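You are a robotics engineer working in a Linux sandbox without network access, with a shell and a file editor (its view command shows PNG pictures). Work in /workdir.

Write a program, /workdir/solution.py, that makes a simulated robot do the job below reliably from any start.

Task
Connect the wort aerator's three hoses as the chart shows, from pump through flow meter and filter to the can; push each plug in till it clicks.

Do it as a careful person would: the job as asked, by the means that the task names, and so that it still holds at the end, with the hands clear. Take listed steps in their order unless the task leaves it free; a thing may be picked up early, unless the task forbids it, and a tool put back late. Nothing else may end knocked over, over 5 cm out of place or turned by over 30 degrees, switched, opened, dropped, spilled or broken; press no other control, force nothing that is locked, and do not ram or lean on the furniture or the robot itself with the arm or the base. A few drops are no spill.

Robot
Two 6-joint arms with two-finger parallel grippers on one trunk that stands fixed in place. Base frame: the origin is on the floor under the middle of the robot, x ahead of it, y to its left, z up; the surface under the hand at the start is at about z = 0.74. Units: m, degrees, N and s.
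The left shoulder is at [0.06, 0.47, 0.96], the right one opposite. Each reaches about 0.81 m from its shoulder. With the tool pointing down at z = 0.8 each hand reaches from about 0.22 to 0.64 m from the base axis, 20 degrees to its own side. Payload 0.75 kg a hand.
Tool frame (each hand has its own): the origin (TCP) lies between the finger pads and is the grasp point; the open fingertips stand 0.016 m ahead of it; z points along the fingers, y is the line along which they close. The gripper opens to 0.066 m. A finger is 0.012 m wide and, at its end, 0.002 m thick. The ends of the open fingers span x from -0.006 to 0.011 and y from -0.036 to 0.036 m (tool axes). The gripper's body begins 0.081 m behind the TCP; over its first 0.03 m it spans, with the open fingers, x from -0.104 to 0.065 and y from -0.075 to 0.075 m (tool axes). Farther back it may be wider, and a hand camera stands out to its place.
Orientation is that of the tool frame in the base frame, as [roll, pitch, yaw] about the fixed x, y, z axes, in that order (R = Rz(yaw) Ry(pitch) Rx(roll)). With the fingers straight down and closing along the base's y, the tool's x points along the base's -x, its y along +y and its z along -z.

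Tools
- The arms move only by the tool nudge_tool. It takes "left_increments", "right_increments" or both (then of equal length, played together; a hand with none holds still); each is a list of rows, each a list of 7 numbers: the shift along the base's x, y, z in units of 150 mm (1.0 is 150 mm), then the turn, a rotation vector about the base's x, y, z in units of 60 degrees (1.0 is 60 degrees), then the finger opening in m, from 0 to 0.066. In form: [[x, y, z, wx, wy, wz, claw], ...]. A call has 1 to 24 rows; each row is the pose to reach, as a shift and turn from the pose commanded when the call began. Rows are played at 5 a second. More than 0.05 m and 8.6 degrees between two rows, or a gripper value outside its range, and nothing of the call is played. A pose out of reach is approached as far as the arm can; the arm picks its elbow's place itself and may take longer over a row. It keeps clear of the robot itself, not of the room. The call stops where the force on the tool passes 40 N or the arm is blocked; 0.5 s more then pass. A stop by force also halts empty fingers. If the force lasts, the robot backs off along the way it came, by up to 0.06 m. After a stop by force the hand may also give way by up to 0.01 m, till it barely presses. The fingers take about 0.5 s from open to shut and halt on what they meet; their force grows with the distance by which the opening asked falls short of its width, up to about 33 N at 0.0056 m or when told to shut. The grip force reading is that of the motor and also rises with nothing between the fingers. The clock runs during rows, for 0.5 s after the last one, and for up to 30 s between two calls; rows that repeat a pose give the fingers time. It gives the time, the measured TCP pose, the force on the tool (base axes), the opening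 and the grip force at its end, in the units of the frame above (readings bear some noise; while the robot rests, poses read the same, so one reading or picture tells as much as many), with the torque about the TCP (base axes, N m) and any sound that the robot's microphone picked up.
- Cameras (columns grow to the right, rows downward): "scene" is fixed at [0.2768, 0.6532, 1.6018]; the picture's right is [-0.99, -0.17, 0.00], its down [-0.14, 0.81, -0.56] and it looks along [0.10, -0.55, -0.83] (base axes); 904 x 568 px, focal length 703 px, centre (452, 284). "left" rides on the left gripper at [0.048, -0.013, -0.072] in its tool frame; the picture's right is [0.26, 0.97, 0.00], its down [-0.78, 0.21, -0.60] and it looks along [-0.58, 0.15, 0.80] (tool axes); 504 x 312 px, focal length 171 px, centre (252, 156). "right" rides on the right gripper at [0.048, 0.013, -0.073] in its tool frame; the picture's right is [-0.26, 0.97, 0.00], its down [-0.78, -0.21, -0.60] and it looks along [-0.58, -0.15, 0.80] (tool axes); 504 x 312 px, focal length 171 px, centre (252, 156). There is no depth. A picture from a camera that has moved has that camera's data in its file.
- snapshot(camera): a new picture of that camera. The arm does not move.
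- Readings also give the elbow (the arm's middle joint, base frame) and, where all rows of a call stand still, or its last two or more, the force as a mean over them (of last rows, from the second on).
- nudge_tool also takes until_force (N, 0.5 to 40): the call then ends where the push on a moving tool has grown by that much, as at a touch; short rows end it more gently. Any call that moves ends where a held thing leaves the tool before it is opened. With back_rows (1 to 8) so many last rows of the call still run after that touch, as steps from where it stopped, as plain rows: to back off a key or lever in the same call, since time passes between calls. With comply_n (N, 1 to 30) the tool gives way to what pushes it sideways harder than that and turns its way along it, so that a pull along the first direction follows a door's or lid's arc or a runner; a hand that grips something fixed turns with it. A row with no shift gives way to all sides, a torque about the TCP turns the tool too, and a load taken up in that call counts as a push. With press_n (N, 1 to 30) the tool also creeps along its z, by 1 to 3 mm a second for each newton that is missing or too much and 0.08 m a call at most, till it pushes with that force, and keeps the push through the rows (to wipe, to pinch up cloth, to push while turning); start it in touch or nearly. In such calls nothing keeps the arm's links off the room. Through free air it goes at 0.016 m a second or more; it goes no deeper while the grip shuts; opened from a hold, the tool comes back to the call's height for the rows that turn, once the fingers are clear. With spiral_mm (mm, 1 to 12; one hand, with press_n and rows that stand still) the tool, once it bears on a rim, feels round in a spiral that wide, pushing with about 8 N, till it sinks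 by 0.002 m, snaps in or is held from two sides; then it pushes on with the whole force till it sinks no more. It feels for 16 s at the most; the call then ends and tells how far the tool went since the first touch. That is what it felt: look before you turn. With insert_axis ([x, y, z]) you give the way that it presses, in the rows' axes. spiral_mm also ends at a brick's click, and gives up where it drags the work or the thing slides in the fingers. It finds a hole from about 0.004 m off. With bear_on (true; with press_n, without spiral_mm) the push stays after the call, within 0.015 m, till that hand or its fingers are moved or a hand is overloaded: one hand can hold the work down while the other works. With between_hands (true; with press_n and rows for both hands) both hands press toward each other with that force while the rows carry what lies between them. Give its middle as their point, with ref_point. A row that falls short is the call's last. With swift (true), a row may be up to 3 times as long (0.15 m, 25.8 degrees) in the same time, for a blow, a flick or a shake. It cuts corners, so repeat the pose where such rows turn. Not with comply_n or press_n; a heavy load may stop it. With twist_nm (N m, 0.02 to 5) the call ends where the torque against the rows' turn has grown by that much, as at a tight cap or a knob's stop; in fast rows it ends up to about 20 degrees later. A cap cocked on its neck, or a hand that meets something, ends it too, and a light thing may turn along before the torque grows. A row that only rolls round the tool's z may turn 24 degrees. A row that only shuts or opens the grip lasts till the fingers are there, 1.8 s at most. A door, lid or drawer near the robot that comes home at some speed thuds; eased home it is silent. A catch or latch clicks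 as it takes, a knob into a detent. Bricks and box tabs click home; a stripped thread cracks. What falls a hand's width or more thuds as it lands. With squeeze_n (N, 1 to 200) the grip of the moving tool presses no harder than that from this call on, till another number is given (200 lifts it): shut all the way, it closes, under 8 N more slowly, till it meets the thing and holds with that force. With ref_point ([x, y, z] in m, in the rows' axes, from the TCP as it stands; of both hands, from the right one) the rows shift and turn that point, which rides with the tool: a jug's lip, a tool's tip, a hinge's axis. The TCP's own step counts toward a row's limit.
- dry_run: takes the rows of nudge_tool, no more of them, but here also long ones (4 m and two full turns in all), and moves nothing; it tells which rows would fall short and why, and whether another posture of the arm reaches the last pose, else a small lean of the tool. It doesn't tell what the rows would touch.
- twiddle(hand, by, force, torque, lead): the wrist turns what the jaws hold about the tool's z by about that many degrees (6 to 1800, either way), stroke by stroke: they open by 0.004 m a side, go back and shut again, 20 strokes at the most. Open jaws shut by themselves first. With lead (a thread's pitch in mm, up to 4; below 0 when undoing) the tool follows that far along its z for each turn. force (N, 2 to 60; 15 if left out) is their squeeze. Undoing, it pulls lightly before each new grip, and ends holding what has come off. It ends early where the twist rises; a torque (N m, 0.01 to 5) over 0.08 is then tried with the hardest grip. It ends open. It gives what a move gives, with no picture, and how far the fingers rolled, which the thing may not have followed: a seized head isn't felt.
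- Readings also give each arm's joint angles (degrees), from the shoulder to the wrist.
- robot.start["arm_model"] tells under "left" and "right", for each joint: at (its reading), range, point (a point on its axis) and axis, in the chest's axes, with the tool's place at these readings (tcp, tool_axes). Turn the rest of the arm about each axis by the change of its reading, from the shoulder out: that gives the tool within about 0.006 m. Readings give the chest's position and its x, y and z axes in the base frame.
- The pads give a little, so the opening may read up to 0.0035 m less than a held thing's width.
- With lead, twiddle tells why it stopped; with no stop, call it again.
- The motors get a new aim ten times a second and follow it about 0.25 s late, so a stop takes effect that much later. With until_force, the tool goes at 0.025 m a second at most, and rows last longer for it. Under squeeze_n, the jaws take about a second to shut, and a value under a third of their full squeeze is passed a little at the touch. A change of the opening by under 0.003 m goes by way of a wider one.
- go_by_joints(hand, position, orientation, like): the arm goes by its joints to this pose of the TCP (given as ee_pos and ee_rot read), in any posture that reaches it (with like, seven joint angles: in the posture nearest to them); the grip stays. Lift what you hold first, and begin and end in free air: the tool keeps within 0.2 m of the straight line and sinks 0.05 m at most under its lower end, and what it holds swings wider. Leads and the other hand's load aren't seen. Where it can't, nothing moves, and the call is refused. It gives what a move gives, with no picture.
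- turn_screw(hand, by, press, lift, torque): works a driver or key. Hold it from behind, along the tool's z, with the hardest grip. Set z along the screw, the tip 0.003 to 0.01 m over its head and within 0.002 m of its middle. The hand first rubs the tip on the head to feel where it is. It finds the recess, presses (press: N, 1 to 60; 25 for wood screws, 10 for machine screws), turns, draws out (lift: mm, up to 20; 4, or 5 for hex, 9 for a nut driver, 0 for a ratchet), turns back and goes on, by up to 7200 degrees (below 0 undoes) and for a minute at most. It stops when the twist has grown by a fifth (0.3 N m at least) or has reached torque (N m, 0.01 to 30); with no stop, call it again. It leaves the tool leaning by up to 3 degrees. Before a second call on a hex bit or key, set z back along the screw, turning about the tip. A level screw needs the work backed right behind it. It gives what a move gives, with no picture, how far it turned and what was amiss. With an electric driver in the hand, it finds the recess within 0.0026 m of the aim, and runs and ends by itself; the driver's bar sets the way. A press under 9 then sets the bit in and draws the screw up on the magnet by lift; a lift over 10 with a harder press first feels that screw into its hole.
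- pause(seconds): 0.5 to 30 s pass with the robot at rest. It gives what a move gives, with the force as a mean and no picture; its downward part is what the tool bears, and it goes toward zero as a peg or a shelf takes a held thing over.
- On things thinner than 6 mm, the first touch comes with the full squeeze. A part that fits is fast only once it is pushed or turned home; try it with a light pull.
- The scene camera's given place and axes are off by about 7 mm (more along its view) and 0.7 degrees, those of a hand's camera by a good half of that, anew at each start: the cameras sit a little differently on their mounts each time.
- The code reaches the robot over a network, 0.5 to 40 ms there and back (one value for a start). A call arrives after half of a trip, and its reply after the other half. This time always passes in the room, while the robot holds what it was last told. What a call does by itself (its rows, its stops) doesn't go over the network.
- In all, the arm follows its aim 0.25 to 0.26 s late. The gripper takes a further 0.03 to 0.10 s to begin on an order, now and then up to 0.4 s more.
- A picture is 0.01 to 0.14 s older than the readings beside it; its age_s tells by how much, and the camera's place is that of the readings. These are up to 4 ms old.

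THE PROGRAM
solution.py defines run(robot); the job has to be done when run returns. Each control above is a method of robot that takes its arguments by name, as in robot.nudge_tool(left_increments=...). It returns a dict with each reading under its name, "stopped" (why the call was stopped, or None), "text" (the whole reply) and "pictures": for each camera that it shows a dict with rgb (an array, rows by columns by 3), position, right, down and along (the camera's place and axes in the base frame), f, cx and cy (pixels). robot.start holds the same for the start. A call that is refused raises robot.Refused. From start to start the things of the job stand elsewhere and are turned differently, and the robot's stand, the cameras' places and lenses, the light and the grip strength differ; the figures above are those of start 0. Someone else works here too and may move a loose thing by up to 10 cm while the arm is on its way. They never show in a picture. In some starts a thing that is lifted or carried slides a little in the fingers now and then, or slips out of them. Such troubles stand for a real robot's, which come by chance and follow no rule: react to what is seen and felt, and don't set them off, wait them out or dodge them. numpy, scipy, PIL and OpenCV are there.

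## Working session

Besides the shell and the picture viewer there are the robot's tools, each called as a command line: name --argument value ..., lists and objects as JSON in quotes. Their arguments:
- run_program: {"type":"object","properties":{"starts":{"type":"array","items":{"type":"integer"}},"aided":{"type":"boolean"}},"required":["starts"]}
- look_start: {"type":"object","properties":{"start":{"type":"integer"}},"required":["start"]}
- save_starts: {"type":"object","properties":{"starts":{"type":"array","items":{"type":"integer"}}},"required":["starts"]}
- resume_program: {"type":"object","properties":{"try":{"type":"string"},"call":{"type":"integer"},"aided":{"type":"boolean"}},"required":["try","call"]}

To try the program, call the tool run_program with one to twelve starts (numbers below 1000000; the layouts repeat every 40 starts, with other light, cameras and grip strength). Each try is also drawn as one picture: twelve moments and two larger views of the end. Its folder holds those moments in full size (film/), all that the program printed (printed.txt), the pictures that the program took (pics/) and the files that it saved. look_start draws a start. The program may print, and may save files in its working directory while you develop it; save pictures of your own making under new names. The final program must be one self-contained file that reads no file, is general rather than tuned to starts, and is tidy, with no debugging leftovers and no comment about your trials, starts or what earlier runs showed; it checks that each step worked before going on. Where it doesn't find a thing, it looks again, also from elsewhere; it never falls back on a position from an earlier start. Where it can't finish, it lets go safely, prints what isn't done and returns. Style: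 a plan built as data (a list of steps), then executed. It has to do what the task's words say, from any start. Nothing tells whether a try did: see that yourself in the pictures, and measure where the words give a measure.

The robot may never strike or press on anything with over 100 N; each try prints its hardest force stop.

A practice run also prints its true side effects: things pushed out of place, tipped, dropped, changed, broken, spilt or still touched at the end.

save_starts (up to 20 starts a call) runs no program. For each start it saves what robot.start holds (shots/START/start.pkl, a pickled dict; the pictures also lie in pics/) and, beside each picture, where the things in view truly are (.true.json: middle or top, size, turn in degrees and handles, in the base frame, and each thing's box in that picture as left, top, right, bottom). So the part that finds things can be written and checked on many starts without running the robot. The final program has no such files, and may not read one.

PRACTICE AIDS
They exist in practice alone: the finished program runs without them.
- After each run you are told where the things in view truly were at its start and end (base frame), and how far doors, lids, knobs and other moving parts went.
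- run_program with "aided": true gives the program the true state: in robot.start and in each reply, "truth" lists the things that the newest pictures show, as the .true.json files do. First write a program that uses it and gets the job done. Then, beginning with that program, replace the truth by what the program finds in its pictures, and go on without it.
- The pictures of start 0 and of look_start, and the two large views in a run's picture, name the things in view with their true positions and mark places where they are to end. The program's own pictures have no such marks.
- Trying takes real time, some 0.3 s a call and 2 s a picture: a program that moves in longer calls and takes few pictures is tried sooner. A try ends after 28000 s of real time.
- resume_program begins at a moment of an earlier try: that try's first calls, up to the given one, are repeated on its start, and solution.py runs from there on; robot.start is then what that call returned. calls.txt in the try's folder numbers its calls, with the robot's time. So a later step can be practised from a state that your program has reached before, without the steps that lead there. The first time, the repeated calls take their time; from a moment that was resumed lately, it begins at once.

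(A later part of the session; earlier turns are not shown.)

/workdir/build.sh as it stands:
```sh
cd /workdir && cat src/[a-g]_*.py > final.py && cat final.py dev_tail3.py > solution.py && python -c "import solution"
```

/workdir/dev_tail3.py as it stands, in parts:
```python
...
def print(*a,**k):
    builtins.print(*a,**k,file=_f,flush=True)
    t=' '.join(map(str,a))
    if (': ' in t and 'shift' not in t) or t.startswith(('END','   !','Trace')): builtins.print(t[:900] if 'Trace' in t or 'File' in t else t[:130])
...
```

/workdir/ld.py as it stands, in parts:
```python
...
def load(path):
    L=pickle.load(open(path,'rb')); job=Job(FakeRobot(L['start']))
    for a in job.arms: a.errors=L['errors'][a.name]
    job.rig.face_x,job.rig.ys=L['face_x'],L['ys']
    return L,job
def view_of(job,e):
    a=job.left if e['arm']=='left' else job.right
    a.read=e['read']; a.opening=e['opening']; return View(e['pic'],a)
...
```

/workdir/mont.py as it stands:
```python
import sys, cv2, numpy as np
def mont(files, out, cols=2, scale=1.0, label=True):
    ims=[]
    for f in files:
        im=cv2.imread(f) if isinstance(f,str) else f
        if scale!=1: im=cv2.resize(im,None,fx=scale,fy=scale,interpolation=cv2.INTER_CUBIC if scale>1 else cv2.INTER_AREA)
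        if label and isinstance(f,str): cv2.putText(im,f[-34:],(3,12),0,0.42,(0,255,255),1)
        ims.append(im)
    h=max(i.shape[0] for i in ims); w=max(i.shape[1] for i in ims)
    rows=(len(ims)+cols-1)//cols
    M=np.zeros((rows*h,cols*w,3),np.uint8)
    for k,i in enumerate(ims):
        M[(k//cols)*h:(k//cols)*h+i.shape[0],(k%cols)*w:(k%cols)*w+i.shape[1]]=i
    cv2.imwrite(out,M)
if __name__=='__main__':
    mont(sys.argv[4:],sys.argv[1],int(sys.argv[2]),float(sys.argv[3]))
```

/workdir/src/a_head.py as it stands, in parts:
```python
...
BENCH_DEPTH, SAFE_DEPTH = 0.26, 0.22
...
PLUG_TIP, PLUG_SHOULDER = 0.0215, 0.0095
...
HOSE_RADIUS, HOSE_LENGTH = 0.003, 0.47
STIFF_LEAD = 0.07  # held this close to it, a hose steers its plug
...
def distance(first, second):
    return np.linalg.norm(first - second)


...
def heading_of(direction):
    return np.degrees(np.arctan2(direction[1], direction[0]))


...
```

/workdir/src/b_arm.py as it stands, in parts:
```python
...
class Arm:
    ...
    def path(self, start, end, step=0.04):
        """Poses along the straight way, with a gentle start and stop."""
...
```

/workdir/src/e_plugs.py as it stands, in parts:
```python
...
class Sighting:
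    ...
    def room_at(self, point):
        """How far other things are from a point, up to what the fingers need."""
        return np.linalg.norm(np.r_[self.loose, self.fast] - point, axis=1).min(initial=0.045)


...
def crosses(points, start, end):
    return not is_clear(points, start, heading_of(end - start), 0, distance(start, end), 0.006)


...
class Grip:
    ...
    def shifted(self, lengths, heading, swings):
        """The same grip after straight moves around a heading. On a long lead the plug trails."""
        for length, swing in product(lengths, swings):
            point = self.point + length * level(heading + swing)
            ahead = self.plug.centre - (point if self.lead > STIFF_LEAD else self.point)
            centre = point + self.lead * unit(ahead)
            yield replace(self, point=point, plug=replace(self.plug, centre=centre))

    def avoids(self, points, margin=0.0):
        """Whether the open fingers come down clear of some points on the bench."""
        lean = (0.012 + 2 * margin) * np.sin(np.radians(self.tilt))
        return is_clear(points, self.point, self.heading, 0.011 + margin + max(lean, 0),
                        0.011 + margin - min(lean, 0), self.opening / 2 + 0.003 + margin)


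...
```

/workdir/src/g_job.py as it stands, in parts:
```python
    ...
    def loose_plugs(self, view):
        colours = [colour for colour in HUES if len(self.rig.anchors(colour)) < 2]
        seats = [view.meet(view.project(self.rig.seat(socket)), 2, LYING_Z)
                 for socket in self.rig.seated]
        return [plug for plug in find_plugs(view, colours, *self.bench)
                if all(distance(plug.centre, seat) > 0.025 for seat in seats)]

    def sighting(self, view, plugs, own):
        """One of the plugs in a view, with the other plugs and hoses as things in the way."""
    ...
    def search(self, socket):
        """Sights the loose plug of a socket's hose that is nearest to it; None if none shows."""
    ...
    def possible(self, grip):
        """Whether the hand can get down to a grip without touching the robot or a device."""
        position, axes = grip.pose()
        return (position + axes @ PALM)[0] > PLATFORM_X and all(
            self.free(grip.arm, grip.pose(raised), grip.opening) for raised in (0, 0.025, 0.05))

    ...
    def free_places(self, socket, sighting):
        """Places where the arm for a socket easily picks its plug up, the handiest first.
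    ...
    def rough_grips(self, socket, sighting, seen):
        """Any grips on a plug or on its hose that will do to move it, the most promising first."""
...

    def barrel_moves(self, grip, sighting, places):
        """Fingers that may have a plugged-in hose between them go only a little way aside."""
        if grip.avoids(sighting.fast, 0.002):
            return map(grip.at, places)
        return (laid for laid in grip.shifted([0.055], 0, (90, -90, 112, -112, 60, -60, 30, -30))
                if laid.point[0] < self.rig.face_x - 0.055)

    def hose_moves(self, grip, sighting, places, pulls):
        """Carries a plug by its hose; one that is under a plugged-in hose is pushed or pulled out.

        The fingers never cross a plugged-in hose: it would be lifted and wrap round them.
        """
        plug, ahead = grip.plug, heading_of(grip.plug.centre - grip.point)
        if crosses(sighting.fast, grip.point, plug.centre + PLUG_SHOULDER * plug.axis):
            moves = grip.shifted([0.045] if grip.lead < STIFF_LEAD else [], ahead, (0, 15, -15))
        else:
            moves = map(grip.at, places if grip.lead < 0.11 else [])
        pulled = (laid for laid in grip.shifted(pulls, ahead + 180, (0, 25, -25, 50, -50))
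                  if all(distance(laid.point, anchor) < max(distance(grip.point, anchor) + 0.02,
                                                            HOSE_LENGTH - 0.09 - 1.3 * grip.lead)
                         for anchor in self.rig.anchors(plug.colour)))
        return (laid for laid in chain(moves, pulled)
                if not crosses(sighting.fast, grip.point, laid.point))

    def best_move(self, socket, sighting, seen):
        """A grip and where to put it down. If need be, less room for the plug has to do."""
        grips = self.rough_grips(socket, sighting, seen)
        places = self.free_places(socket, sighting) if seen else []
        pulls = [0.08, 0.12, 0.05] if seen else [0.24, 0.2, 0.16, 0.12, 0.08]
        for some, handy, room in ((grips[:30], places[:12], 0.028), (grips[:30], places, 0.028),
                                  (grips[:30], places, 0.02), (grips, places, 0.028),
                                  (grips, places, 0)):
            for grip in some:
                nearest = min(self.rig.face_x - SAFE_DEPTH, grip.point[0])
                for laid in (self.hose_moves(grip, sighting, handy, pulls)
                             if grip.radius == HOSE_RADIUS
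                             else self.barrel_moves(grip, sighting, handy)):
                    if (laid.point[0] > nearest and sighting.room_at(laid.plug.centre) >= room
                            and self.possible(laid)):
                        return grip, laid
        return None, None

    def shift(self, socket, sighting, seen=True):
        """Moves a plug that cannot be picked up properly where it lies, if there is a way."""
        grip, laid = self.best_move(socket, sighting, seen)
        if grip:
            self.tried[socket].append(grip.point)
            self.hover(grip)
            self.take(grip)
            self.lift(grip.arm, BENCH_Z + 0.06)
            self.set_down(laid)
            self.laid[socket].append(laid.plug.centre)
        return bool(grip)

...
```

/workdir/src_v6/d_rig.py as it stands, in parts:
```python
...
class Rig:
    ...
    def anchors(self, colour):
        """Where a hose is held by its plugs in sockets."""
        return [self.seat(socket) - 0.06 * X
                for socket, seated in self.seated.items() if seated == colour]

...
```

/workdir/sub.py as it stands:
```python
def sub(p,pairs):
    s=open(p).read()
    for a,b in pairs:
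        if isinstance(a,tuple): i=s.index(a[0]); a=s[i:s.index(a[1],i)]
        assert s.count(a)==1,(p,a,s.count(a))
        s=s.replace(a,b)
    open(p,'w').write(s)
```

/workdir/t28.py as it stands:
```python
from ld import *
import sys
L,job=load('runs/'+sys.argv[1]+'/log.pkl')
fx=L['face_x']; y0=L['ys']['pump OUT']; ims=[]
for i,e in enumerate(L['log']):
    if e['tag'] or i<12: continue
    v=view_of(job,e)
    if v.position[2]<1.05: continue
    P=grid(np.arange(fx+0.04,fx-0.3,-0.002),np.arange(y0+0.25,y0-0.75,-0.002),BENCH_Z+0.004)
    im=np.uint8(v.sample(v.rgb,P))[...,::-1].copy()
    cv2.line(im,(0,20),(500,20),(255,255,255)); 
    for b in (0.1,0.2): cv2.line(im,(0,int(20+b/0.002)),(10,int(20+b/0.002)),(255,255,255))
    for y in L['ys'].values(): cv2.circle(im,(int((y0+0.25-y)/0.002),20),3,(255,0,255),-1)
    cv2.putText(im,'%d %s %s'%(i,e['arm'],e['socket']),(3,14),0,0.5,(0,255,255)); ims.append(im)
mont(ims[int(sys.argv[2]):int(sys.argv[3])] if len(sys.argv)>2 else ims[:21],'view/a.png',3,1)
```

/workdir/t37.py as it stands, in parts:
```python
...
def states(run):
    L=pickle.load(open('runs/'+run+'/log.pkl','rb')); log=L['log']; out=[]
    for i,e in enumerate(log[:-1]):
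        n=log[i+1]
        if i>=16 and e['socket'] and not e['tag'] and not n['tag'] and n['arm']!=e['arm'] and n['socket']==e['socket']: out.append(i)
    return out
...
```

```bash
cd /workdir && cat > ed.py <<'EOF'
from sub import sub
sub('src/g_job.py',[
(('    def barrel_moves(','    def shift('),'''    def hose_moves(self, grip, sighting, places, pulls):
        """Carries a plug by its hose; one that is under a plugged-in hose is pushed or pulled out.

        The fingers never cross a plugged-in hose: it would be lifted and wrap round them.
        """
        plug, ahead = grip.plug, heading_of(grip.plug.centre - grip.point)
        if crosses(sighting.fast, grip.point, plug.centre + PLUG_SHOULDER * plug.axis):
            moves = grip.shifted([0.045] if grip.lead < STIFF_LEAD else [], ahead, (0, 15, -15))
        else:
            moves = map(grip.at, places if grip.lead < 0.11 else [])
        pulled = (laid for laid in grip.shifted(pulls, ahead + 180, (0, 25, -25, 50, -50))
                  if all(distance(laid.point, anchor) < max(distance(grip.point, anchor) + 0.02,
                                                            HOSE_LENGTH - 0.09 - 1.3 * grip.lead)
                         for anchor in self.rig.anchors(plug.colour)))
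        return (laid for laid in chain(moves, pulled)
                if not crosses(sighting.fast, grip.point, laid.point))

    def moves(self, grip, sighting, places, pulls, room):
        """Where a grip may put its load down: safe on the bench, with some room for the plug.

        Fingers that may have a plugged-in hose between them go only a little way aside.
        """
        if grip.radius == HOSE_RADIUS:
            moves = self.hose_moves(grip, sighting, places, pulls)
        elif grip.avoids(sighting.fast, 0.002):
            moves = map(grip.at, places)
        else:
            moves = grip.shifted([0.055], 0, (90, -90, 112, -112, 60, -60, 30, -30))
        return (laid for laid in moves
                if laid.point[0] > min(self.rig.face_x - SAFE_DEPTH, grip.point[0])
                and (not room or laid.plug.centre[0] < self.rig.face_x - 0.055)
                and sighting.room_at(laid.plug.centre) >= room and self.possible(laid))

    def best_move(self, socket, sighting, seen):
        """A grip and where to put it down, with less asked of both until there are any."""
        grips = self.rough_grips(socket, sighting, seen)
        places = self.free_places(socket, sighting) if seen else []
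        pulls = [0.08, 0.12] if seen else [0.24, 0.2, 0.16, 0.12, 0.08]
        for some, handy, room in ((grips[:30], places[:12], 0.028), (grips[:30], places, 0.028),
                                  (grips[:30], places, 0.02), (grips, places, 0.028),
                                  (grips, places, 0)):
            for grip in some:
                for laid in self.moves(grip, sighting, handy, pulls, room):
                    return grip, laid
        return None, None

''')])
sub('t37.py',[("i>=16 and","i>=14 and")])
EOF
python ed.py && export OMP_NUM_THREADS=1 OPENBLAS_NUM_THREADS=1; time python t37.py 049_start166 049_start188 049_start193 049_start83 046_start123 046_start126 046_start171 | grep "pump\|meter"| cut -c5-; for r in 049_start166 049_start188 049_start193 049_start83; do grep -h -A5 "shift.*\(pump\|meter\)" runs/$r/dev.txt | grep -v "gentle\|zs"|cut -c1-70; done
```

```text
start166 14 pump OUT [-3, 27] h92 room 45: left r8 [-3, 24] -> [-71, 77] plug [-70, 80] room 42 (6s)
start166 15 pump OUT [-3, 31] h93 room 45: left r8 [-3, 28] -> [-71, 197] plug [-70, 200] room 45 (5s)
start166 21 meter IN [6, -402] h-67 room 45: right r3 [-8, -365] -> [-126, -352] plug [-90, -370] room 20 (6s)
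start166 22 meter IN [5, -404] h-68 room 45: right r3 [-9, -367] -> [-150, -329] plug [-110, -330] room 22 (6s)
start188 14 pump OUT [-63, -37] h103 room 4: left r3 [-50, -95] -> [-86, 2] plug [-70, 60] room 36 (8s)
start188 15 pump OUT [-63, -33] h103 room 4: left r3 [-53, -72] -> [-79, 121] plug [-70, 160] room 45 (7s)
start193 14 pump OUT [-85, -57] h101 room 13: left r3 [-70, -134] -> [-91, 44] plug [-70, 120] room 45 (7s)
start193 15 pump OUT [-85, -52] h100 room 15: left r8 [-86, -48] -> [-89, 45] plug [-90, 40] room 31 (9s)
start83 14 pump OUT [-3, -100] h83 room 45: left r8 [-3, -104] -> [-71, 97] plug [-70, 100] room 45 (7s)
start83 15 pump OUT [-3, -98] h85 room 45: left r8 [-4, -101] -> [-111, -23] plug [-110, -20] room 45 (5s)
  shift: t=74 pump OUT [-3.2 27.4] h93 True
  take t=100 left r8 [-3.  23.9] h93 t-15 r-24 o30 off [0.5 1.5 1.2] w
  set down [-70.9  76.6] h75
--
  shift: t=179 meter IN [   5.7 -402. ] h-68 True
  take t=209 right r3 [  -8.3 -364.6] h-71 t10 r36 o24 off [-1.  -1.2 
  shift: t=72 pump OUT [-63.1 -36.9] h104 True
  take t=97 left r3 [-49.6 -95.1] h114 t10 r0 o24 off [ 0.5 -2.5  0.4]
  set down [-86.2   2.4] h86
  shift: t=70 pump OUT [-85.1 -56.6] h101 True
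  take t=91 left r3 [ -69.9 -133.9] h74 t10 r0 o24 off [ 1.5  1.  -0.7
  set down [-90.9  44. ] h48
  shift: t=71 pump OUT [  -2.7 -100.3] h83 True
  take t=94 left r8 [  -3.1 -103.8] h83 t-15 r-24 o23 off [0.3 0.1 0.5
  set down [-70.9  96.6] h75
real	1m17.526s
user	2m27.703s
sys	0m3.133s
```

```bash
cd /workdir && sh build.sh && awk 'length>100' final.py
```

```text
(no output)
```

run_program --starts '[191,151,231,83,203,243,171,211,166,188,193,150]'

```text
start 191: the program ran to its end; ended at 585 s after 337 calls; force stops 0; side effects: none; picture: runs/054_start191/film.png
truly, at the start (base frame, m): yellow hose middle [0.328, 0.206, 0.744]; hose plug middle [0.341, 0.467, 0.748], turned 179.0 degrees; hose plug middle [0.339, -0.056, 0.748], turned 1.0 degrees; red hose middle [0.41, 0.093, 0.744]; hose plug middle [0.374, 0.352, 0.748], turned -170.0 degrees; hose plug middle [0.469, -0.162, 0.748], turned 11.0 degrees; blue hose middle [0.355, 0.091, 0.744]; hose plug middle [0.308, 0.347, 0.748], turned -42.0 degrees; hose plug middle [0.425, -0.162, 0.748], turned 13.0 degrees; hose chart middle [0.691, 0.189, 0.898], turned -93.0 degrees
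truly, at the end (base frame, m): yellow hose middle [0.352, -0.054, 0.768]; hose plug middle [0.456, 0.105, 0.79], turned 85.0 degrees; hose plug middle [0.456, -0.24, 0.79], turned 91.0 degrees; red hose middle [0.345, 0.151, 0.761]; hose plug middle [0.456, 0.32, 0.79], turned 90.0 degrees; hose plug middle [0.456, -0.01, 0.79], turned 95.0 degrees; blue hose middle [0.345, 0.011, 0.764]; hose plug middle [0.456, 0.175, 0.79], turned -86.0 degrees; hose plug middle [0.456, -0.08, 0.79], turned -91.0 degrees
  brush: t=315 filter IN
END t=585 6 snaps 6 pics 53 cpu 77

start 151: the program ran to its end; ended at 496 s after 289 calls; force stops 0; side effects: none; picture: runs/054_start151/film.png
truly, at the start (base frame, m): yellow hose middle [0.328, 0.206, 0.744]; hose plug middle [0.341, 0.467, 0.748], turned 179.0 degrees; hose plug middle [0.339, -0.056, 0.748], turned 1.0 degrees; red hose middle [0.41, 0.093, 0.744]; hose plug middle [0.374, 0.352, 0.748], turned -170.0 degrees; hose plug middle [0.469, -0.162, 0.748], turned 11.0 degrees; blue hose middle [0.355, 0.091, 0.744]; hose plug middle [0.308, 0.347, 0.748], turned -42.0 degrees; hose plug middle [0.425, -0.162, 0.748], turned 13.0 degrees
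truly, at the end (base frame, m): yellow hose middle [0.348, -0.066, 0.767]; hose plug middle [0.456, 0.105, 0.79], turned 88.0 degrees; hose plug middle [0.456, -0.24, 0.79], turned -92.0 degrees; red hose middle [0.346, 0.154, 0.762]; hose plug middle [0.456, 0.32, 0.79], turned 91.0 degrees; hose plug middle [0.456, -0.01, 0.79], turned 93.0 degrees; blue hose middle [0.331, 0.049, 0.761]; hose plug middle [0.456, 0.175, 0.79], turned 15.0 degrees; hose plug middle [0.456, -0.08, 0.789], turned 129.0 degrees
  brush: t=380 can AIR
END t=496 6 snaps 6 pics 49 cpu 60

start 231: the program ran to its end; ended at 642 s after 353 calls; force stops 1, the hardest at 40 N; side effects: none; picture: runs/054_start231/film.png
truly, at the start (base frame, m): yellow hose middle [0.328, 0.206, 0.744]; hose plug middle [0.341, 0.467, 0.748], turned 179.0 degrees; hose plug middle [0.339, -0.056, 0.748], turned 1.0 degrees; red hose middle [0.41, 0.093, 0.744]; hose plug middle [0.374, 0.352, 0.748], turned -170.0 degrees; hose plug middle [0.469, -0.162, 0.748], turned 11.0 degrees; blue hose middle [0.355, 0.091, 0.744]; hose plug middle [0.308, 0.347, 0.748], turned -42.0 degrees; hose plug middle [0.425, -0.162, 0.748], turned 13.0 degrees; hose chart middle [0.691, 0.189, 0.898], turned -93.0 degrees
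truly, at the end (base frame, m): yellow hose middle [0.362, -0.041, 0.769]; hose plug middle [0.456, 0.105, 0.79], turned 102.0 degrees; red hose middle [0.365, 0.121, 0.767]; hose plug middle [0.456, 0.32, 0.79], turned 90.0 degrees; hose plug middle [0.456, -0.01, 0.79], turned 91.0 degrees; blue hose middle [0.344, 0.015, 0.76]; hose plug middle [0.456, 0.175, 0.79], turned -80.0 degrees; hose plug middle [0.456, -0.08, 0.79], turned 97.0 degrees
  held:  [-4.5 -0.3  2.5] pitch 2.5
   ! 261.3 left None stopped in row 1 (left hand): force at 40 N o0
  brush: t=475 can AIR
END t=642 6 snaps 6 pics 55 cpu 87

start 83: the program ran to its end; ended at 625 s after 357 calls; force stops 0; side effects: none; picture: runs/054_start83/film.png
truly, at the start (base frame, m): yellow hose middle [0.317, 0.121, 0.744]; hose plug middle [0.34, 0.382, 0.748], turned 177.0 degrees; hose plug middle [0.316, -0.141, 0.748], turned -2.0 degrees; red hose middle [0.486, 0.093, 0.746]; hose plug middle [0.513, 0.347, 0.748], turned 173.0 degrees; hose plug middle [0.52, -0.161, 0.748], turned 2.0 degrees; blue hose middle [0.502, -0.033, 0.744]; hose plug middle [0.561, 0.221, 0.748], turned 175.0 degrees; hose plug middle [0.471, -0.291, 0.748], turned -6.0 degrees
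truly, at the end (base frame, m): yellow hose middle [0.447, -0.065, 0.769]; hose plug middle [0.556, 0.105, 0.79], turned 86.0 degrees; hose plug middle [0.556, -0.24, 0.79], turned -91.0 degrees; red hose middle [0.432, 0.046, 0.76]; hose plug middle [0.556, 0.175, 0.79], turned 44.0 degrees; hose plug middle [0.556, -0.08, 0.79], turned 92.0 degrees; blue hose middle [0.445, 0.155, 0.766]; hose plug middle [0.556, 0.32, 0.79], turned 89.0 degrees; hose plug middle [0.556, -0.01, 0.79], turned -93.0 degrees
plug into pump OUT: the left arm has no clear way
END t=625 6 snaps 6 pics 52 cpu 86

start 203: the program ran to its end; ended at 568 s after 333 calls; force stops 1, the hardest at 40 N; side effects: none; picture: runs/054_start203/film.png
truly, at the start (base frame, m): yellow hose middle [0.317, 0.121, 0.744]; hose plug middle [0.34, 0.382, 0.748], turned 177.0 degrees; hose plug middle [0.316, -0.141, 0.748], turned -2.0 degrees; red hose middle [0.486, 0.093, 0.746]; hose plug middle [0.513, 0.347, 0.748], turned 173.0 degrees; hose plug middle [0.52, -0.161, 0.748], turned 2.0 degrees; blue hose middle [0.502, -0.033, 0.744]; hose plug middle [0.561, 0.221, 0.748], turned 175.0 degrees; hose plug middle [0.471, -0.291, 0.748], turned -6.0 degrees
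truly, at the end (base frame, m): yellow hose middle [0.449, -0.066, 0.765]; hose plug middle [0.556, 0.105, 0.79], turned -73.0 degrees; hose plug middle [0.556, -0.24, 0.79], turned -95.0 degrees; red hose middle [0.444, 0.071, 0.761]; hose plug middle [0.556, 0.175, 0.79], turned 85.0 degrees; hose plug middle [0.556, -0.08, 0.79], turned 90.0 degrees; blue hose middle [0.447, 0.154, 0.767]; hose plug middle [0.557, 0.32, 0.79], turned 90.0 degrees; hose plug middle [0.556, -0.01, 0.79], turned 91.0 degrees
  held:  [-8.1 -0.1  5.3] pitch 1.5
  brush: t=296 filter IN
   ! 336.5 left None stopped in row 5 (left hand): force at 40 N o66
plug into filter IN: the left arm stopped: stopped in row 5 (left hand): the force on the tool passed its limit at 40 N (the readi
   ! 339.6 left pop  o66
check pump OUT again: no plug shows in the socket
END t=568 6 snaps 7 pics 54 cpu 61

start 243: the program ran to its end; ended at 599 s after 331 calls; force stops 0; side effects: none; picture: runs/054_start243/film.png
truly, at the start (base frame, m): yellow hose middle [0.317, 0.121, 0.744]; hose plug middle [0.34, 0.382, 0.748], turned 177.0 degrees; hose plug middle [0.316, -0.141, 0.748], turned -2.0 degrees; red hose middle [0.486, 0.093, 0.746]; hose plug middle [0.513, 0.347, 0.748], turned 173.0 degrees; hose plug middle [0.52, -0.161, 0.748], turned 2.0 degrees; blue hose middle [0.502, -0.033, 0.744]; hose plug middle [0.561, 0.221, 0.748], turned 175.0 degrees; hose plug middle [0.471, -0.291, 0.748], turned -6.0 degrees
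truly, at the end (base frame, m): yellow hose middle [0.449, -0.064, 0.765]; hose plug middle [0.556, 0.105, 0.79], turned 87.0 degrees; hose plug middle [0.556, -0.24, 0.79], turned -90.0 degrees; red hose middle [0.443, 0.079, 0.763]; hose plug middle [0.556, 0.175, 0.79], turned -85.0 degrees; hose plug middle [0.556, -0.08, 0.79], turned 93.0 degrees; blue hose middle [0.448, 0.145, 0.763]; hose plug middle [0.556, 0.32, 0.79], turned 90.0 degrees; hose plug middle [0.556, -0.01, 0.79], turned -89.0 degrees
plug into pump OUT: the left arm has no clear way
END t=599 6 snaps 6 pics 52 cpu 80

start 171: the program ran to its end; ended at 590 s after 329 calls; force stops 0; side effects: none; picture: runs/054_start171/film.png
truly, at the start (base frame, m): yellow hose middle [0.398, 0.137, 0.745]; hose plug middle [0.369, 0.395, 0.748], turned 9.0 degrees; hose plug middle [0.46, -0.115, 0.748], turned -170.0 degrees; red hose middle [0.408, -0.021, 0.744]; hose plug middle [0.48, 0.23, 0.748], turned 169.0 degrees; hose plug middle [0.357, -0.278, 0.748], turned -9.0 degrees; blue hose middle [0.368, -0.077, 0.746]; hose plug middle [0.409, 0.166, 0.748], turned -41.0 degrees; hose plug middle [0.414, -0.328, 0.748], turned 2.0 degrees
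truly, at the end (base frame, m): yellow hose middle [0.395, -0.034, 0.761]; hose plug middle [0.506, 0.125, 0.79], turned 90.0 degrees; hose plug middle [0.506, -0.13, 0.79], turned 93.0 degrees; red hose middle [0.395, 0.102, 0.763]; hose plug middle [0.506, 0.27, 0.79], turned 88.0 degrees; hose plug middle [0.506, -0.06, 0.79], turned -92.0 degrees; blue hose middle [0.402, -0.105, 0.766]; hose plug middle [0.506, 0.055, 0.79], turned 86.0 degrees; hose plug middle [0.506, -0.29, 0.79], turned -89.0 degrees
END t=590 6 snaps 6 pics 52 cpu 82

start 211: the program ran to its end; ended at 568 s after 323 calls; force stops 0; side effects: none; picture: runs/054_start211/film.png
truly, at the start (base frame, m): yellow hose middle [0.398, 0.137, 0.745]; hose plug middle [0.369, 0.395, 0.748], turned 9.0 degrees; hose plug middle [0.46, -0.115, 0.748], turned -170.0 degrees; red hose middle [0.408, -0.021, 0.744]; hose plug middle [0.48, 0.23, 0.748], turned 169.0 degrees; hose plug middle [0.357, -0.278, 0.748], turned -9.0 degrees; blue hose middle [0.368, -0.077, 0.746]; hose plug middle [0.409, 0.166, 0.748], turned -41.0 degrees; hose plug middle [0.414, -0.328, 0.748], turned 2.0 degrees
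truly, at the end (base frame, m): yellow hose middle [0.396, -0.019, 0.76]; hose plug middle [0.506, 0.125, 0.79], turned -88.0 degrees; hose plug middle [0.506, -0.13, 0.79], turned 91.0 degrees; red hose middle [0.395, 0.104, 0.762]; hose plug middle [0.506, 0.27, 0.79], turned 89.0 degrees; hose plug middle [0.506, -0.06, 0.79], turned 96.0 degrees; blue hose middle [0.402, -0.104, 0.765]; hose plug middle [0.506, 0.055, 0.79], turned 88.0 degrees
  held:  [-6.3 -0.2  2.3] pitch 3.6
  brush: t=240 meter OUT
END t=568 6 snaps 6 pics 51 cpu 77

start 166: the program ran to its end; ended at 1893 s after 929 calls; force stops 0; side effects: none; picture: runs/054_start166/film.png
truly, at the start (base frame, m): yellow hose middle [0.427, 0.235, 0.744]; hose plug middle [0.451, 0.495, 0.748], turned 176.0 degrees; hose plug middle [0.426, -0.027, 0.748], turned -2.0 degrees; red hose middle [0.485, 0.118, 0.744]; hose plug middle [0.462, 0.378, 0.748], turned -173.0 degrees; hose plug middle [0.53, -0.14, 0.748], turned 8.0 degrees; blue hose middle [0.564, 0.137, 0.744]; hose plug middle [0.562, 0.399, 0.748], turned -178.0 degrees; hose plug middle [0.59, -0.124, 0.748], turned 3.0 degrees
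truly, at the end (base frame, m): yellow hose middle [0.303, 0.254, 0.742]; hose plug middle [0.348, 0.493, 0.748], turned -33.0 degrees; hose plug middle [0.394, 0.022, 0.748], turned -149.0 degrees; red hose middle [0.482, 0.117, 0.744]; hose plug middle [0.462, 0.378, 0.748], turned -173.0 degrees; hose plug middle [0.53, -0.141, 0.748], turned 16.0 degrees; blue hose middle [0.339, 0.397, 0.708]; hose plug middle [0.556, 0.37, 0.79], turned 85.0 degrees
   ! 358.3 right thud  o66
  draw out: t=410
plug into meter IN: the left fingers shut on 1.8 mm
  draw out: t=501
plug into meter IN: the left fingers shut on 0.8 mm
  draw out: t=590
plug into meter IN: the left fingers shut on 2.1 mm
  draw out: t=681
plug into meter IN: the left fingers shut on 0.2 mm
  draw out: t=771
plug into meter IN: the left fingers shut on 0.6 mm
  draw out: t=861
plug into meter IN: the left fingers shut on 0.7 mm
  draw out: t=1040
plug into meter IN: the left fingers shut on 1.9 mm
  draw out: t=1132
plug into meter IN: the left fingers shut on 1.5 mm
  draw out: t=1221
plug into meter IN: the left fingers shut on 0.7 mm
  draw out: t=1309
plug into meter IN: the left fingers shut on 16.6 mm
  draw out: t=1397
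plug into meter IN: the left fingers shut on 0.9 mm
  draw out: t=1485
plug into meter IN: the left fingers came down on something
  draw out: t=1570
plug into meter IN: the left fingers shut on 11.0 mm
  draw out: t=1760
plug into meter IN: the left fingers shut on 0.4 mm
  draw out: t=1855
plug into meter IN: the left fingers shut on 2.0 mm
Not done: plug into meter IN; plug into meter OUT; plug into filter IN; plug into filter OUT; plug into can AIR; check pump OUT ag
END t=1893 1 snaps 1 pics 258 cpu 346

start 188: the program ran to its end; ended at 522 s after 299 calls; force stops 0; side effects: none; picture: runs/054_start188/film.png
truly, at the start (base frame, m): yellow hose middle [0.427, 0.125, 0.745]; hose plug middle [0.396, 0.383, 0.748], turned 9.0 degrees; hose plug middle [0.485, -0.129, 0.748], turned -172.0 degrees; red hose middle [0.415, 0.03, 0.747]; hose plug middle [0.469, 0.273, 0.75], turned -64.0 degrees; hose plug middle [0.477, -0.213, 0.748], turned -152.0 degrees; blue hose middle [0.469, -0.025, 0.744]; hose plug middle [0.451, 0.234, 0.748], turned -167.0 degrees; hose plug middle [0.508, -0.283, 0.748], turned 7.0 degrees
truly, at the end (base frame, m): yellow hose middle [0.395, 0.004, 0.773]; hose plug middle [0.506, 0.125, 0.79], turned -87.0 degrees; hose plug middle [0.506, -0.13, 0.79], turned 89.0 degrees; red hose middle [0.418, -0.086, 0.783]; hose plug middle [0.506, 0.055, 0.79], turned 90.0 degrees; hose plug middle [0.506, -0.29, 0.79], turned 92.0 degrees; blue hose middle [0.394, 0.096, 0.768]; hose plug middle [0.506, 0.27, 0.79], turned -57.0 degrees; hose plug middle [0.506, -0.06, 0.79], turned -91.0 degrees
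END t=522 6 snaps 6 pics 49 cpu 68

start 193: the program ran to its end; ended at 649 s after 349 calls; force stops 0; side effects: none; picture: runs/054_start193/film.png
truly, at the start (base frame, m): yellow hose middle [0.346, -0.002, 0.744]; hose plug middle [0.33, 0.26, 0.748], turned -175.0 degrees; hose plug middle [0.379, -0.261, 0.748], turned -177.0 degrees; red hose middle [0.384, -0.06, 0.744]; hose plug middle [0.398, 0.201, 0.748], turned 179.0 degrees; hose plug middle [0.396, -0.321, 0.748], turned 0.0 degrees; blue hose middle [0.404, -0.145, 0.744]; hose plug middle [0.378, 0.116, 0.748], turned -34.0 degrees; hose plug middle [0.44, -0.404, 0.748], turned 6.0 degrees; hose chart middle [0.68, -0.031, 0.898], turned -102.0 degrees
truly, at the end (base frame, m): yellow hose middle [0.348, -0.214, 0.771]; hose plug middle [0.456, -0.045, 0.79], turned -92.0 degrees; hose plug middle [0.456, -0.39, 0.79], turned -90.0 degrees; red hose middle [0.333, -0.109, 0.76]; hose plug middle [0.456, 0.025, 0.79], turned -88.0 degrees; hose plug middle [0.456, -0.23, 0.79], turned 93.0 degrees; blue hose middle [0.346, -0.001, 0.764]; hose plug middle [0.456, 0.17, 0.79], turned -88.0 degrees; hose plug middle [0.456, -0.16, 0.79], turned -90.0 degrees
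  brush: t=379 filter IN
  brush: t=428 filter IN
END t=649 6 snaps 6 pics 54 cpu 115

start 150: the program ran to its end; ended at 468 s after 271 calls; force stops 0; side effects: none; picture: runs/054_start150/film.png
truly, at the start (base frame, m): yellow hose middle [0.374, 0.165, 0.744]; hose plug middle [0.422, 0.422, 0.748], turned 171.0 degrees; hose plug middle [0.349, -0.096, 0.748], turned -7.0 degrees; red hose middle [0.433, 0.097, 0.744]; hose plug middle [0.447, 0.359, 0.748], turned 179.0 degrees; hose plug middle [0.44, -0.164, 0.748], turned 0.0 degrees; blue hose middle [0.472, -0.013, 0.744]; hose plug middle [0.503, 0.247, 0.748], turned 175.0 degrees; hose plug middle [0.463, -0.275, 0.748], turned -4.0 degrees
truly, at the end (base frame, m): yellow hose middle [0.447, -0.066, 0.769]; hose plug middle [0.556, 0.105, 0.79], turned 75.0 degrees; hose plug middle [0.556, -0.24, 0.79], turned -91.0 degrees; red hose middle [0.432, 0.047, 0.762]; hose plug middle [0.556, 0.175, 0.79], turned -88.0 degrees; hose plug middle [0.556, -0.08, 0.79], turned 95.0 degrees; blue hose middle [0.446, 0.156, 0.763]; hose plug middle [0.556, 0.32, 0.79], turned 90.0 degrees; hose plug middle [0.556, -0.01, 0.79], turned -90.0 degrees
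END t=468 6 snaps 6 pics 47 cpu 56
```

```bash
cd /workdir && head -42 runs/054_start166/dev.txt | grep -v "gentle\|zs"|cut -c1-130; python t28.py 054_start166 0 12
```

```text
pump OUT blue t=68
  shift: t=80 pump OUT [-3.9 27.8] h93 True
  plan [-70.  80.] room 42
  take t=116 left r8 [-3.8 24.3] h93 t-15 r-24 o30 off [0.4 1.2 1.2] w 14.6 F 33
  set down [-70.9  76.6] h75
  take t=153 left r8 [-73.9  80.8] h80 t32 r0 o30 off [ 3.2 -1.1  2.1] w 14.6 F 32
  held [ 0.9 -0.  -0.9] pitch -0.4
  press t=172 True ['snap'] [-10.1   0.5   0.1] [-6.   0.8 -0.3] [-3.8  1.  -0.3] [ 0.5  1.1 -0.4] [ 1.2  1.  -0.2] [ 1.1  0.9 -0.
  gap -0.4
meter IN blue t=178
  shift: t=196 meter IN [   6.6 -402.3] h-67 True
  plan [-110.  -349.8] room 22
  take t=230 right r3 [  -7.9 -365.1] h-70 t10 r36 o24 off [-2.5 -0.5  1.1] w 3.8 F 33
  set down [-145.6 -331.8] h-29
  shift: t=253 meter IN [-123.1 -371.4] h-61 True
  plan [-189.7 -327.1] room 40
  take t=290 right r3 [-143.8 -337.4] h-73 t-15 r0 o24 off [0.6 0.9 4.2] w 4.5 F 33
  set down [-210.4 -293. ] h-73
  shift: t=311 meter IN [-196.2 -331.7] h-80 True
  plan [-130.  -289.8] room 34
  take t=340 left r3 [-214.1 -274.9] h-64 t10 r0 o24 off [-2.1 -2.7  0.8] w 4.6 F 33
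  set down [-189.1 -297. ] h15
   ! 358.3 right thud  o66
  draw out: t=410
  shift: t=410 meter IN [-282.   -24.7] h-159 False None
  plan [-169.6   89.1] room 32
  take t=436 left r3 [-244.5  -10.8] h-165 t10 r0 o24 off [ 1.4 -1.4  0.6] w 1.8 F 33
```

View /workdir/view/a.png

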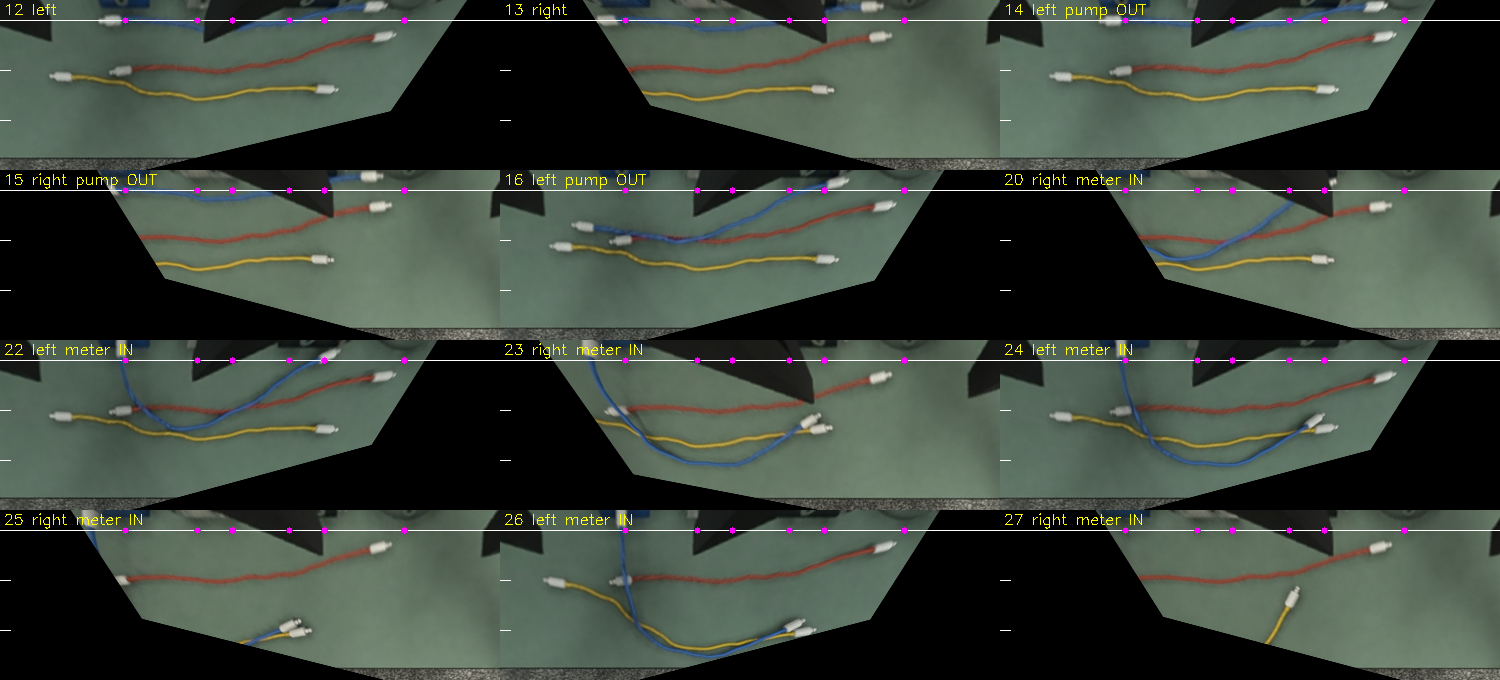

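```bash
cd /workdir && sed -n '/^filter IN/,/^filter OUT/p' runs/054_start203/dev.txt | cut -c1-130; sed -n '/^meter OUT/,/^filter OUT/p' runs/054_start231/dev.txt | cut -c1-130; grep -B8 -A3 "no clear" runs/054_start83/dev.txt | cut -c1-130; python t28.py 054_start203 5 14
```

```text
filter IN red t=281
  shift: t=296 filter IN [-57.5  12. ] h51 True
  plan [-77.   61.6] room 45
  brush: t=296 filter IN
  gentle w 35.2 F 0.2
  gentle w 28.0 F 0.6
  gentle w 22.8 F 0.1
  gentle w 15.6 F 5.7
  zs [19.8 19.6  3.6  3.7  3.   2.7  2.1  2.   1.6  1.6  1.5  1.3  1.2  1.1]
  take t=325 left r8 [-59.7   9.3] h21 t28 r12 o42 off [0.3 0.5 1.1] w 14.3 F 19
  set down [-80.3  60.3] h21
   ! 336.5 left None stopped in row 5 (left hand): force at 40 N o66
plug into filter IN: the left arm stopped: stopped in row 5 (left hand): the force on the tool passed its limit at 40 N (the readi
   ! 339.6 left pop  o66
  gentle w 15.4 F 5.7
  zs [20.1  0.9  0.8  1.   1. ]
  take t=356 left r8 [-99.8  32.3] h73 t32 r0 o30 off [ 0.7 -0.4  1. ] w 14.9 F 22
  held [-1.3 -0.1  0.6] pitch 2.1
  press t=374 True ['snap'] [-8.9 -0.5 -0.6] [-4.2 -0.1 -0.8] [ 0.3  0.1 -0.9] [ 1.8 -0.2 -1.2] [ 1.7 -0.5 -1.1]
  gap -0.7
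filter OUT yellow t=378
filter IN red t=546
  gap -0.7
filter OUT yellow t=554
meter OUT blue t=168
  gentle w 15.0 F 7.2
  zs [17.9 21.4 19.7  0.5  0.5  0.5  0.5]
  take t=190 right r8 [ -46.6 -474.8] h-66 t32 r0 o30 off [-0.9  2.   0.5] w 14.3 F 28
  held [-0.9  0.   0.9] pitch -0.0
  press t=211 True ['snap'] [-10.1  -0.8  -0.8] [-6.  -0.9 -0.8] [-3.6 -0.7 -1.1] [ 0.8 -1.1 -1.5] [ 1.2 -0.6 -1.2] [ 1.1 -0.7 -1.
  gap -0.7
filter IN blue t=216
  shift: t=231 filter IN [-155.7   24.7] h107 True
  plan [-90. -85.] room 43
  gentle w 20.1 F 5.2
   ! 261.3 left None stopped in row 1 (left hand): force at 40 N o0
  zs [20.3 20.8 19.2  0.  -0.3 -0.4 -0.1  0. ]
  take t=263 left r8 [-154.7   21.4] h107 t-15 r0 o30 off [-3.6  0.6  0. ] w 14.6 F 28
  set down [-90.9 -88.3] h75
  gentle w 15.3 F 7.7
  zs [20.4  1.1  1.2  1.1  1.2  1.1]
  take t=294 left r8 [-90.6 -88.1] h66 t32 r0 o30 off [ 2.  -1.8  1.1] w 14.8 F 28
  held [ 0.3  0.  -0.6] pitch -1.5
  press t=314 True ['snap'] [-10.2  -0.1  -0.7] [-6.2 -0.1 -0.7] [-3.9  0.4 -0.8] [ 0.3  0.8 -0.7] [ 0.4  0.1 -1. ] [ 0.1 -0.2 -0.
  gap -0.1
filter OUT yellow t=320
meter OUT blue t=620
  gap -0.7
filter IN blue t=622
  gap -0.1
filter OUT yellow t=630
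  shift: t=79 pump OUT [  -3.6 -100.7] h83 True
  plan [-70. 100.] room 45
  gentle w 34.8 F 0.1
  gentle w 28.7 F 0.1
  gentle w 21.7 F 0.0
  gentle w 15.3 F 8.1
  zs [18.2 17.3 17.5 11.4  5.6  5.6  4.5  4.1  4.8  4.4  4.6  5.1  5.6  2.9  2.5  2.1  2.6  2.3]
  take t=123 left r8 [  -4.  -104.2] h113 t-15 r-24 o42 off [ 2.3 -2.3  2.3] w 14.8 F 33
plug into pump OUT: the left arm has no clear way
  shift: t=142 pump OUT [ -3.9 -90.5] h102 True
  plan [-110.  -20.] room 45
  gentle w 35.9 F 0.0
```

View /workdir/view/a.png

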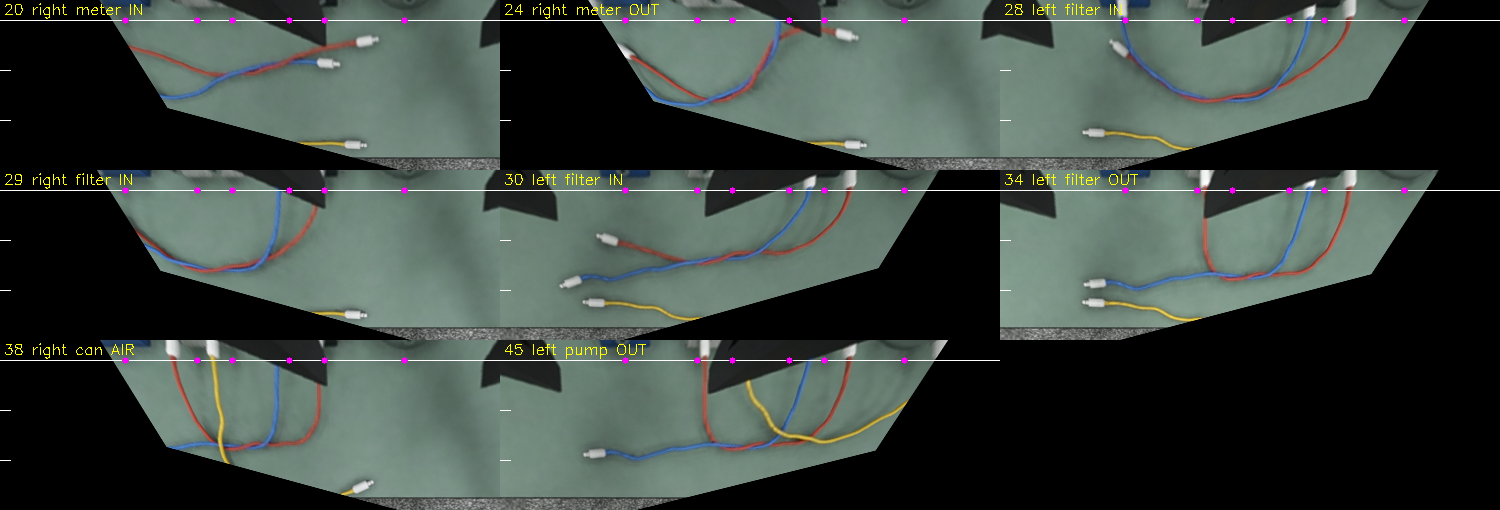

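```bash
cd /workdir && ls shots | wc -l; ls shots | tr '\n' ' '; cat > t38.py <<'EOF'
from ld import *
import multiprocessing as mp
def work(d):
    L,job=load(d+'/log.pkl'); job.rig.seated={}
    es=[e for e in L['log'] if not e['socket'] and not e['tag']][-2:]
    o=np.array([job.rig.face_x,job.rig.ys['pump OUT'],0]); out=[]
    for e in es:
        v=view_of(job,e)
        out+=[(e['arm'],p.colour,(p.centre-o)[:2],heading_of(p.axis)) for p in job.loose_plugs(v)]
    return out
if __name__=='__main__':
    by={}
    for d in sorted(glob.glob('runs/0[45]*_start*')):
        import os
        if os.path.exists(d+'/log.pkl'): by[int(re.search(r'start(\d+)',d)[1])%40]=d
    with mp.Pool(2) as P: R=P.map(work,[by[k] for k in sorted(by)])
    pickle.dump(dict(zip(sorted(by),R)),open('first_plugs.pkl','wb')); print(sorted(by),[len(r) for r in R])
EOF
export OMP_NUM_THREADS=1 OPENBLAS_NUM_THREADS=1; python t38.py
```

```text
20
0 1 10 11 12 13 14 15 16 17 18 19 2 3 4 5 6 7 8 9 [0, 1, 2, 3, 4, 5, 6, 7, 8, 9, 10, 11, 12, 13, 14, 15, 16, 17, 18, 19, 20, 21, 22, 23, 24, 25, 26, 27, 28, 29, 30, 31, 32, 33, 34, 35, 36] [8, 8, 7, 9, 8, 7, 10, 10, 9, 10, 8, 8, 9, 7, 8, 9, 9, 8, 9, 8, 9, 8, 9, 7, 9, 8, 8, 7, 11, 8, 8, 9, 9, 10, 8, 8, 8]
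```

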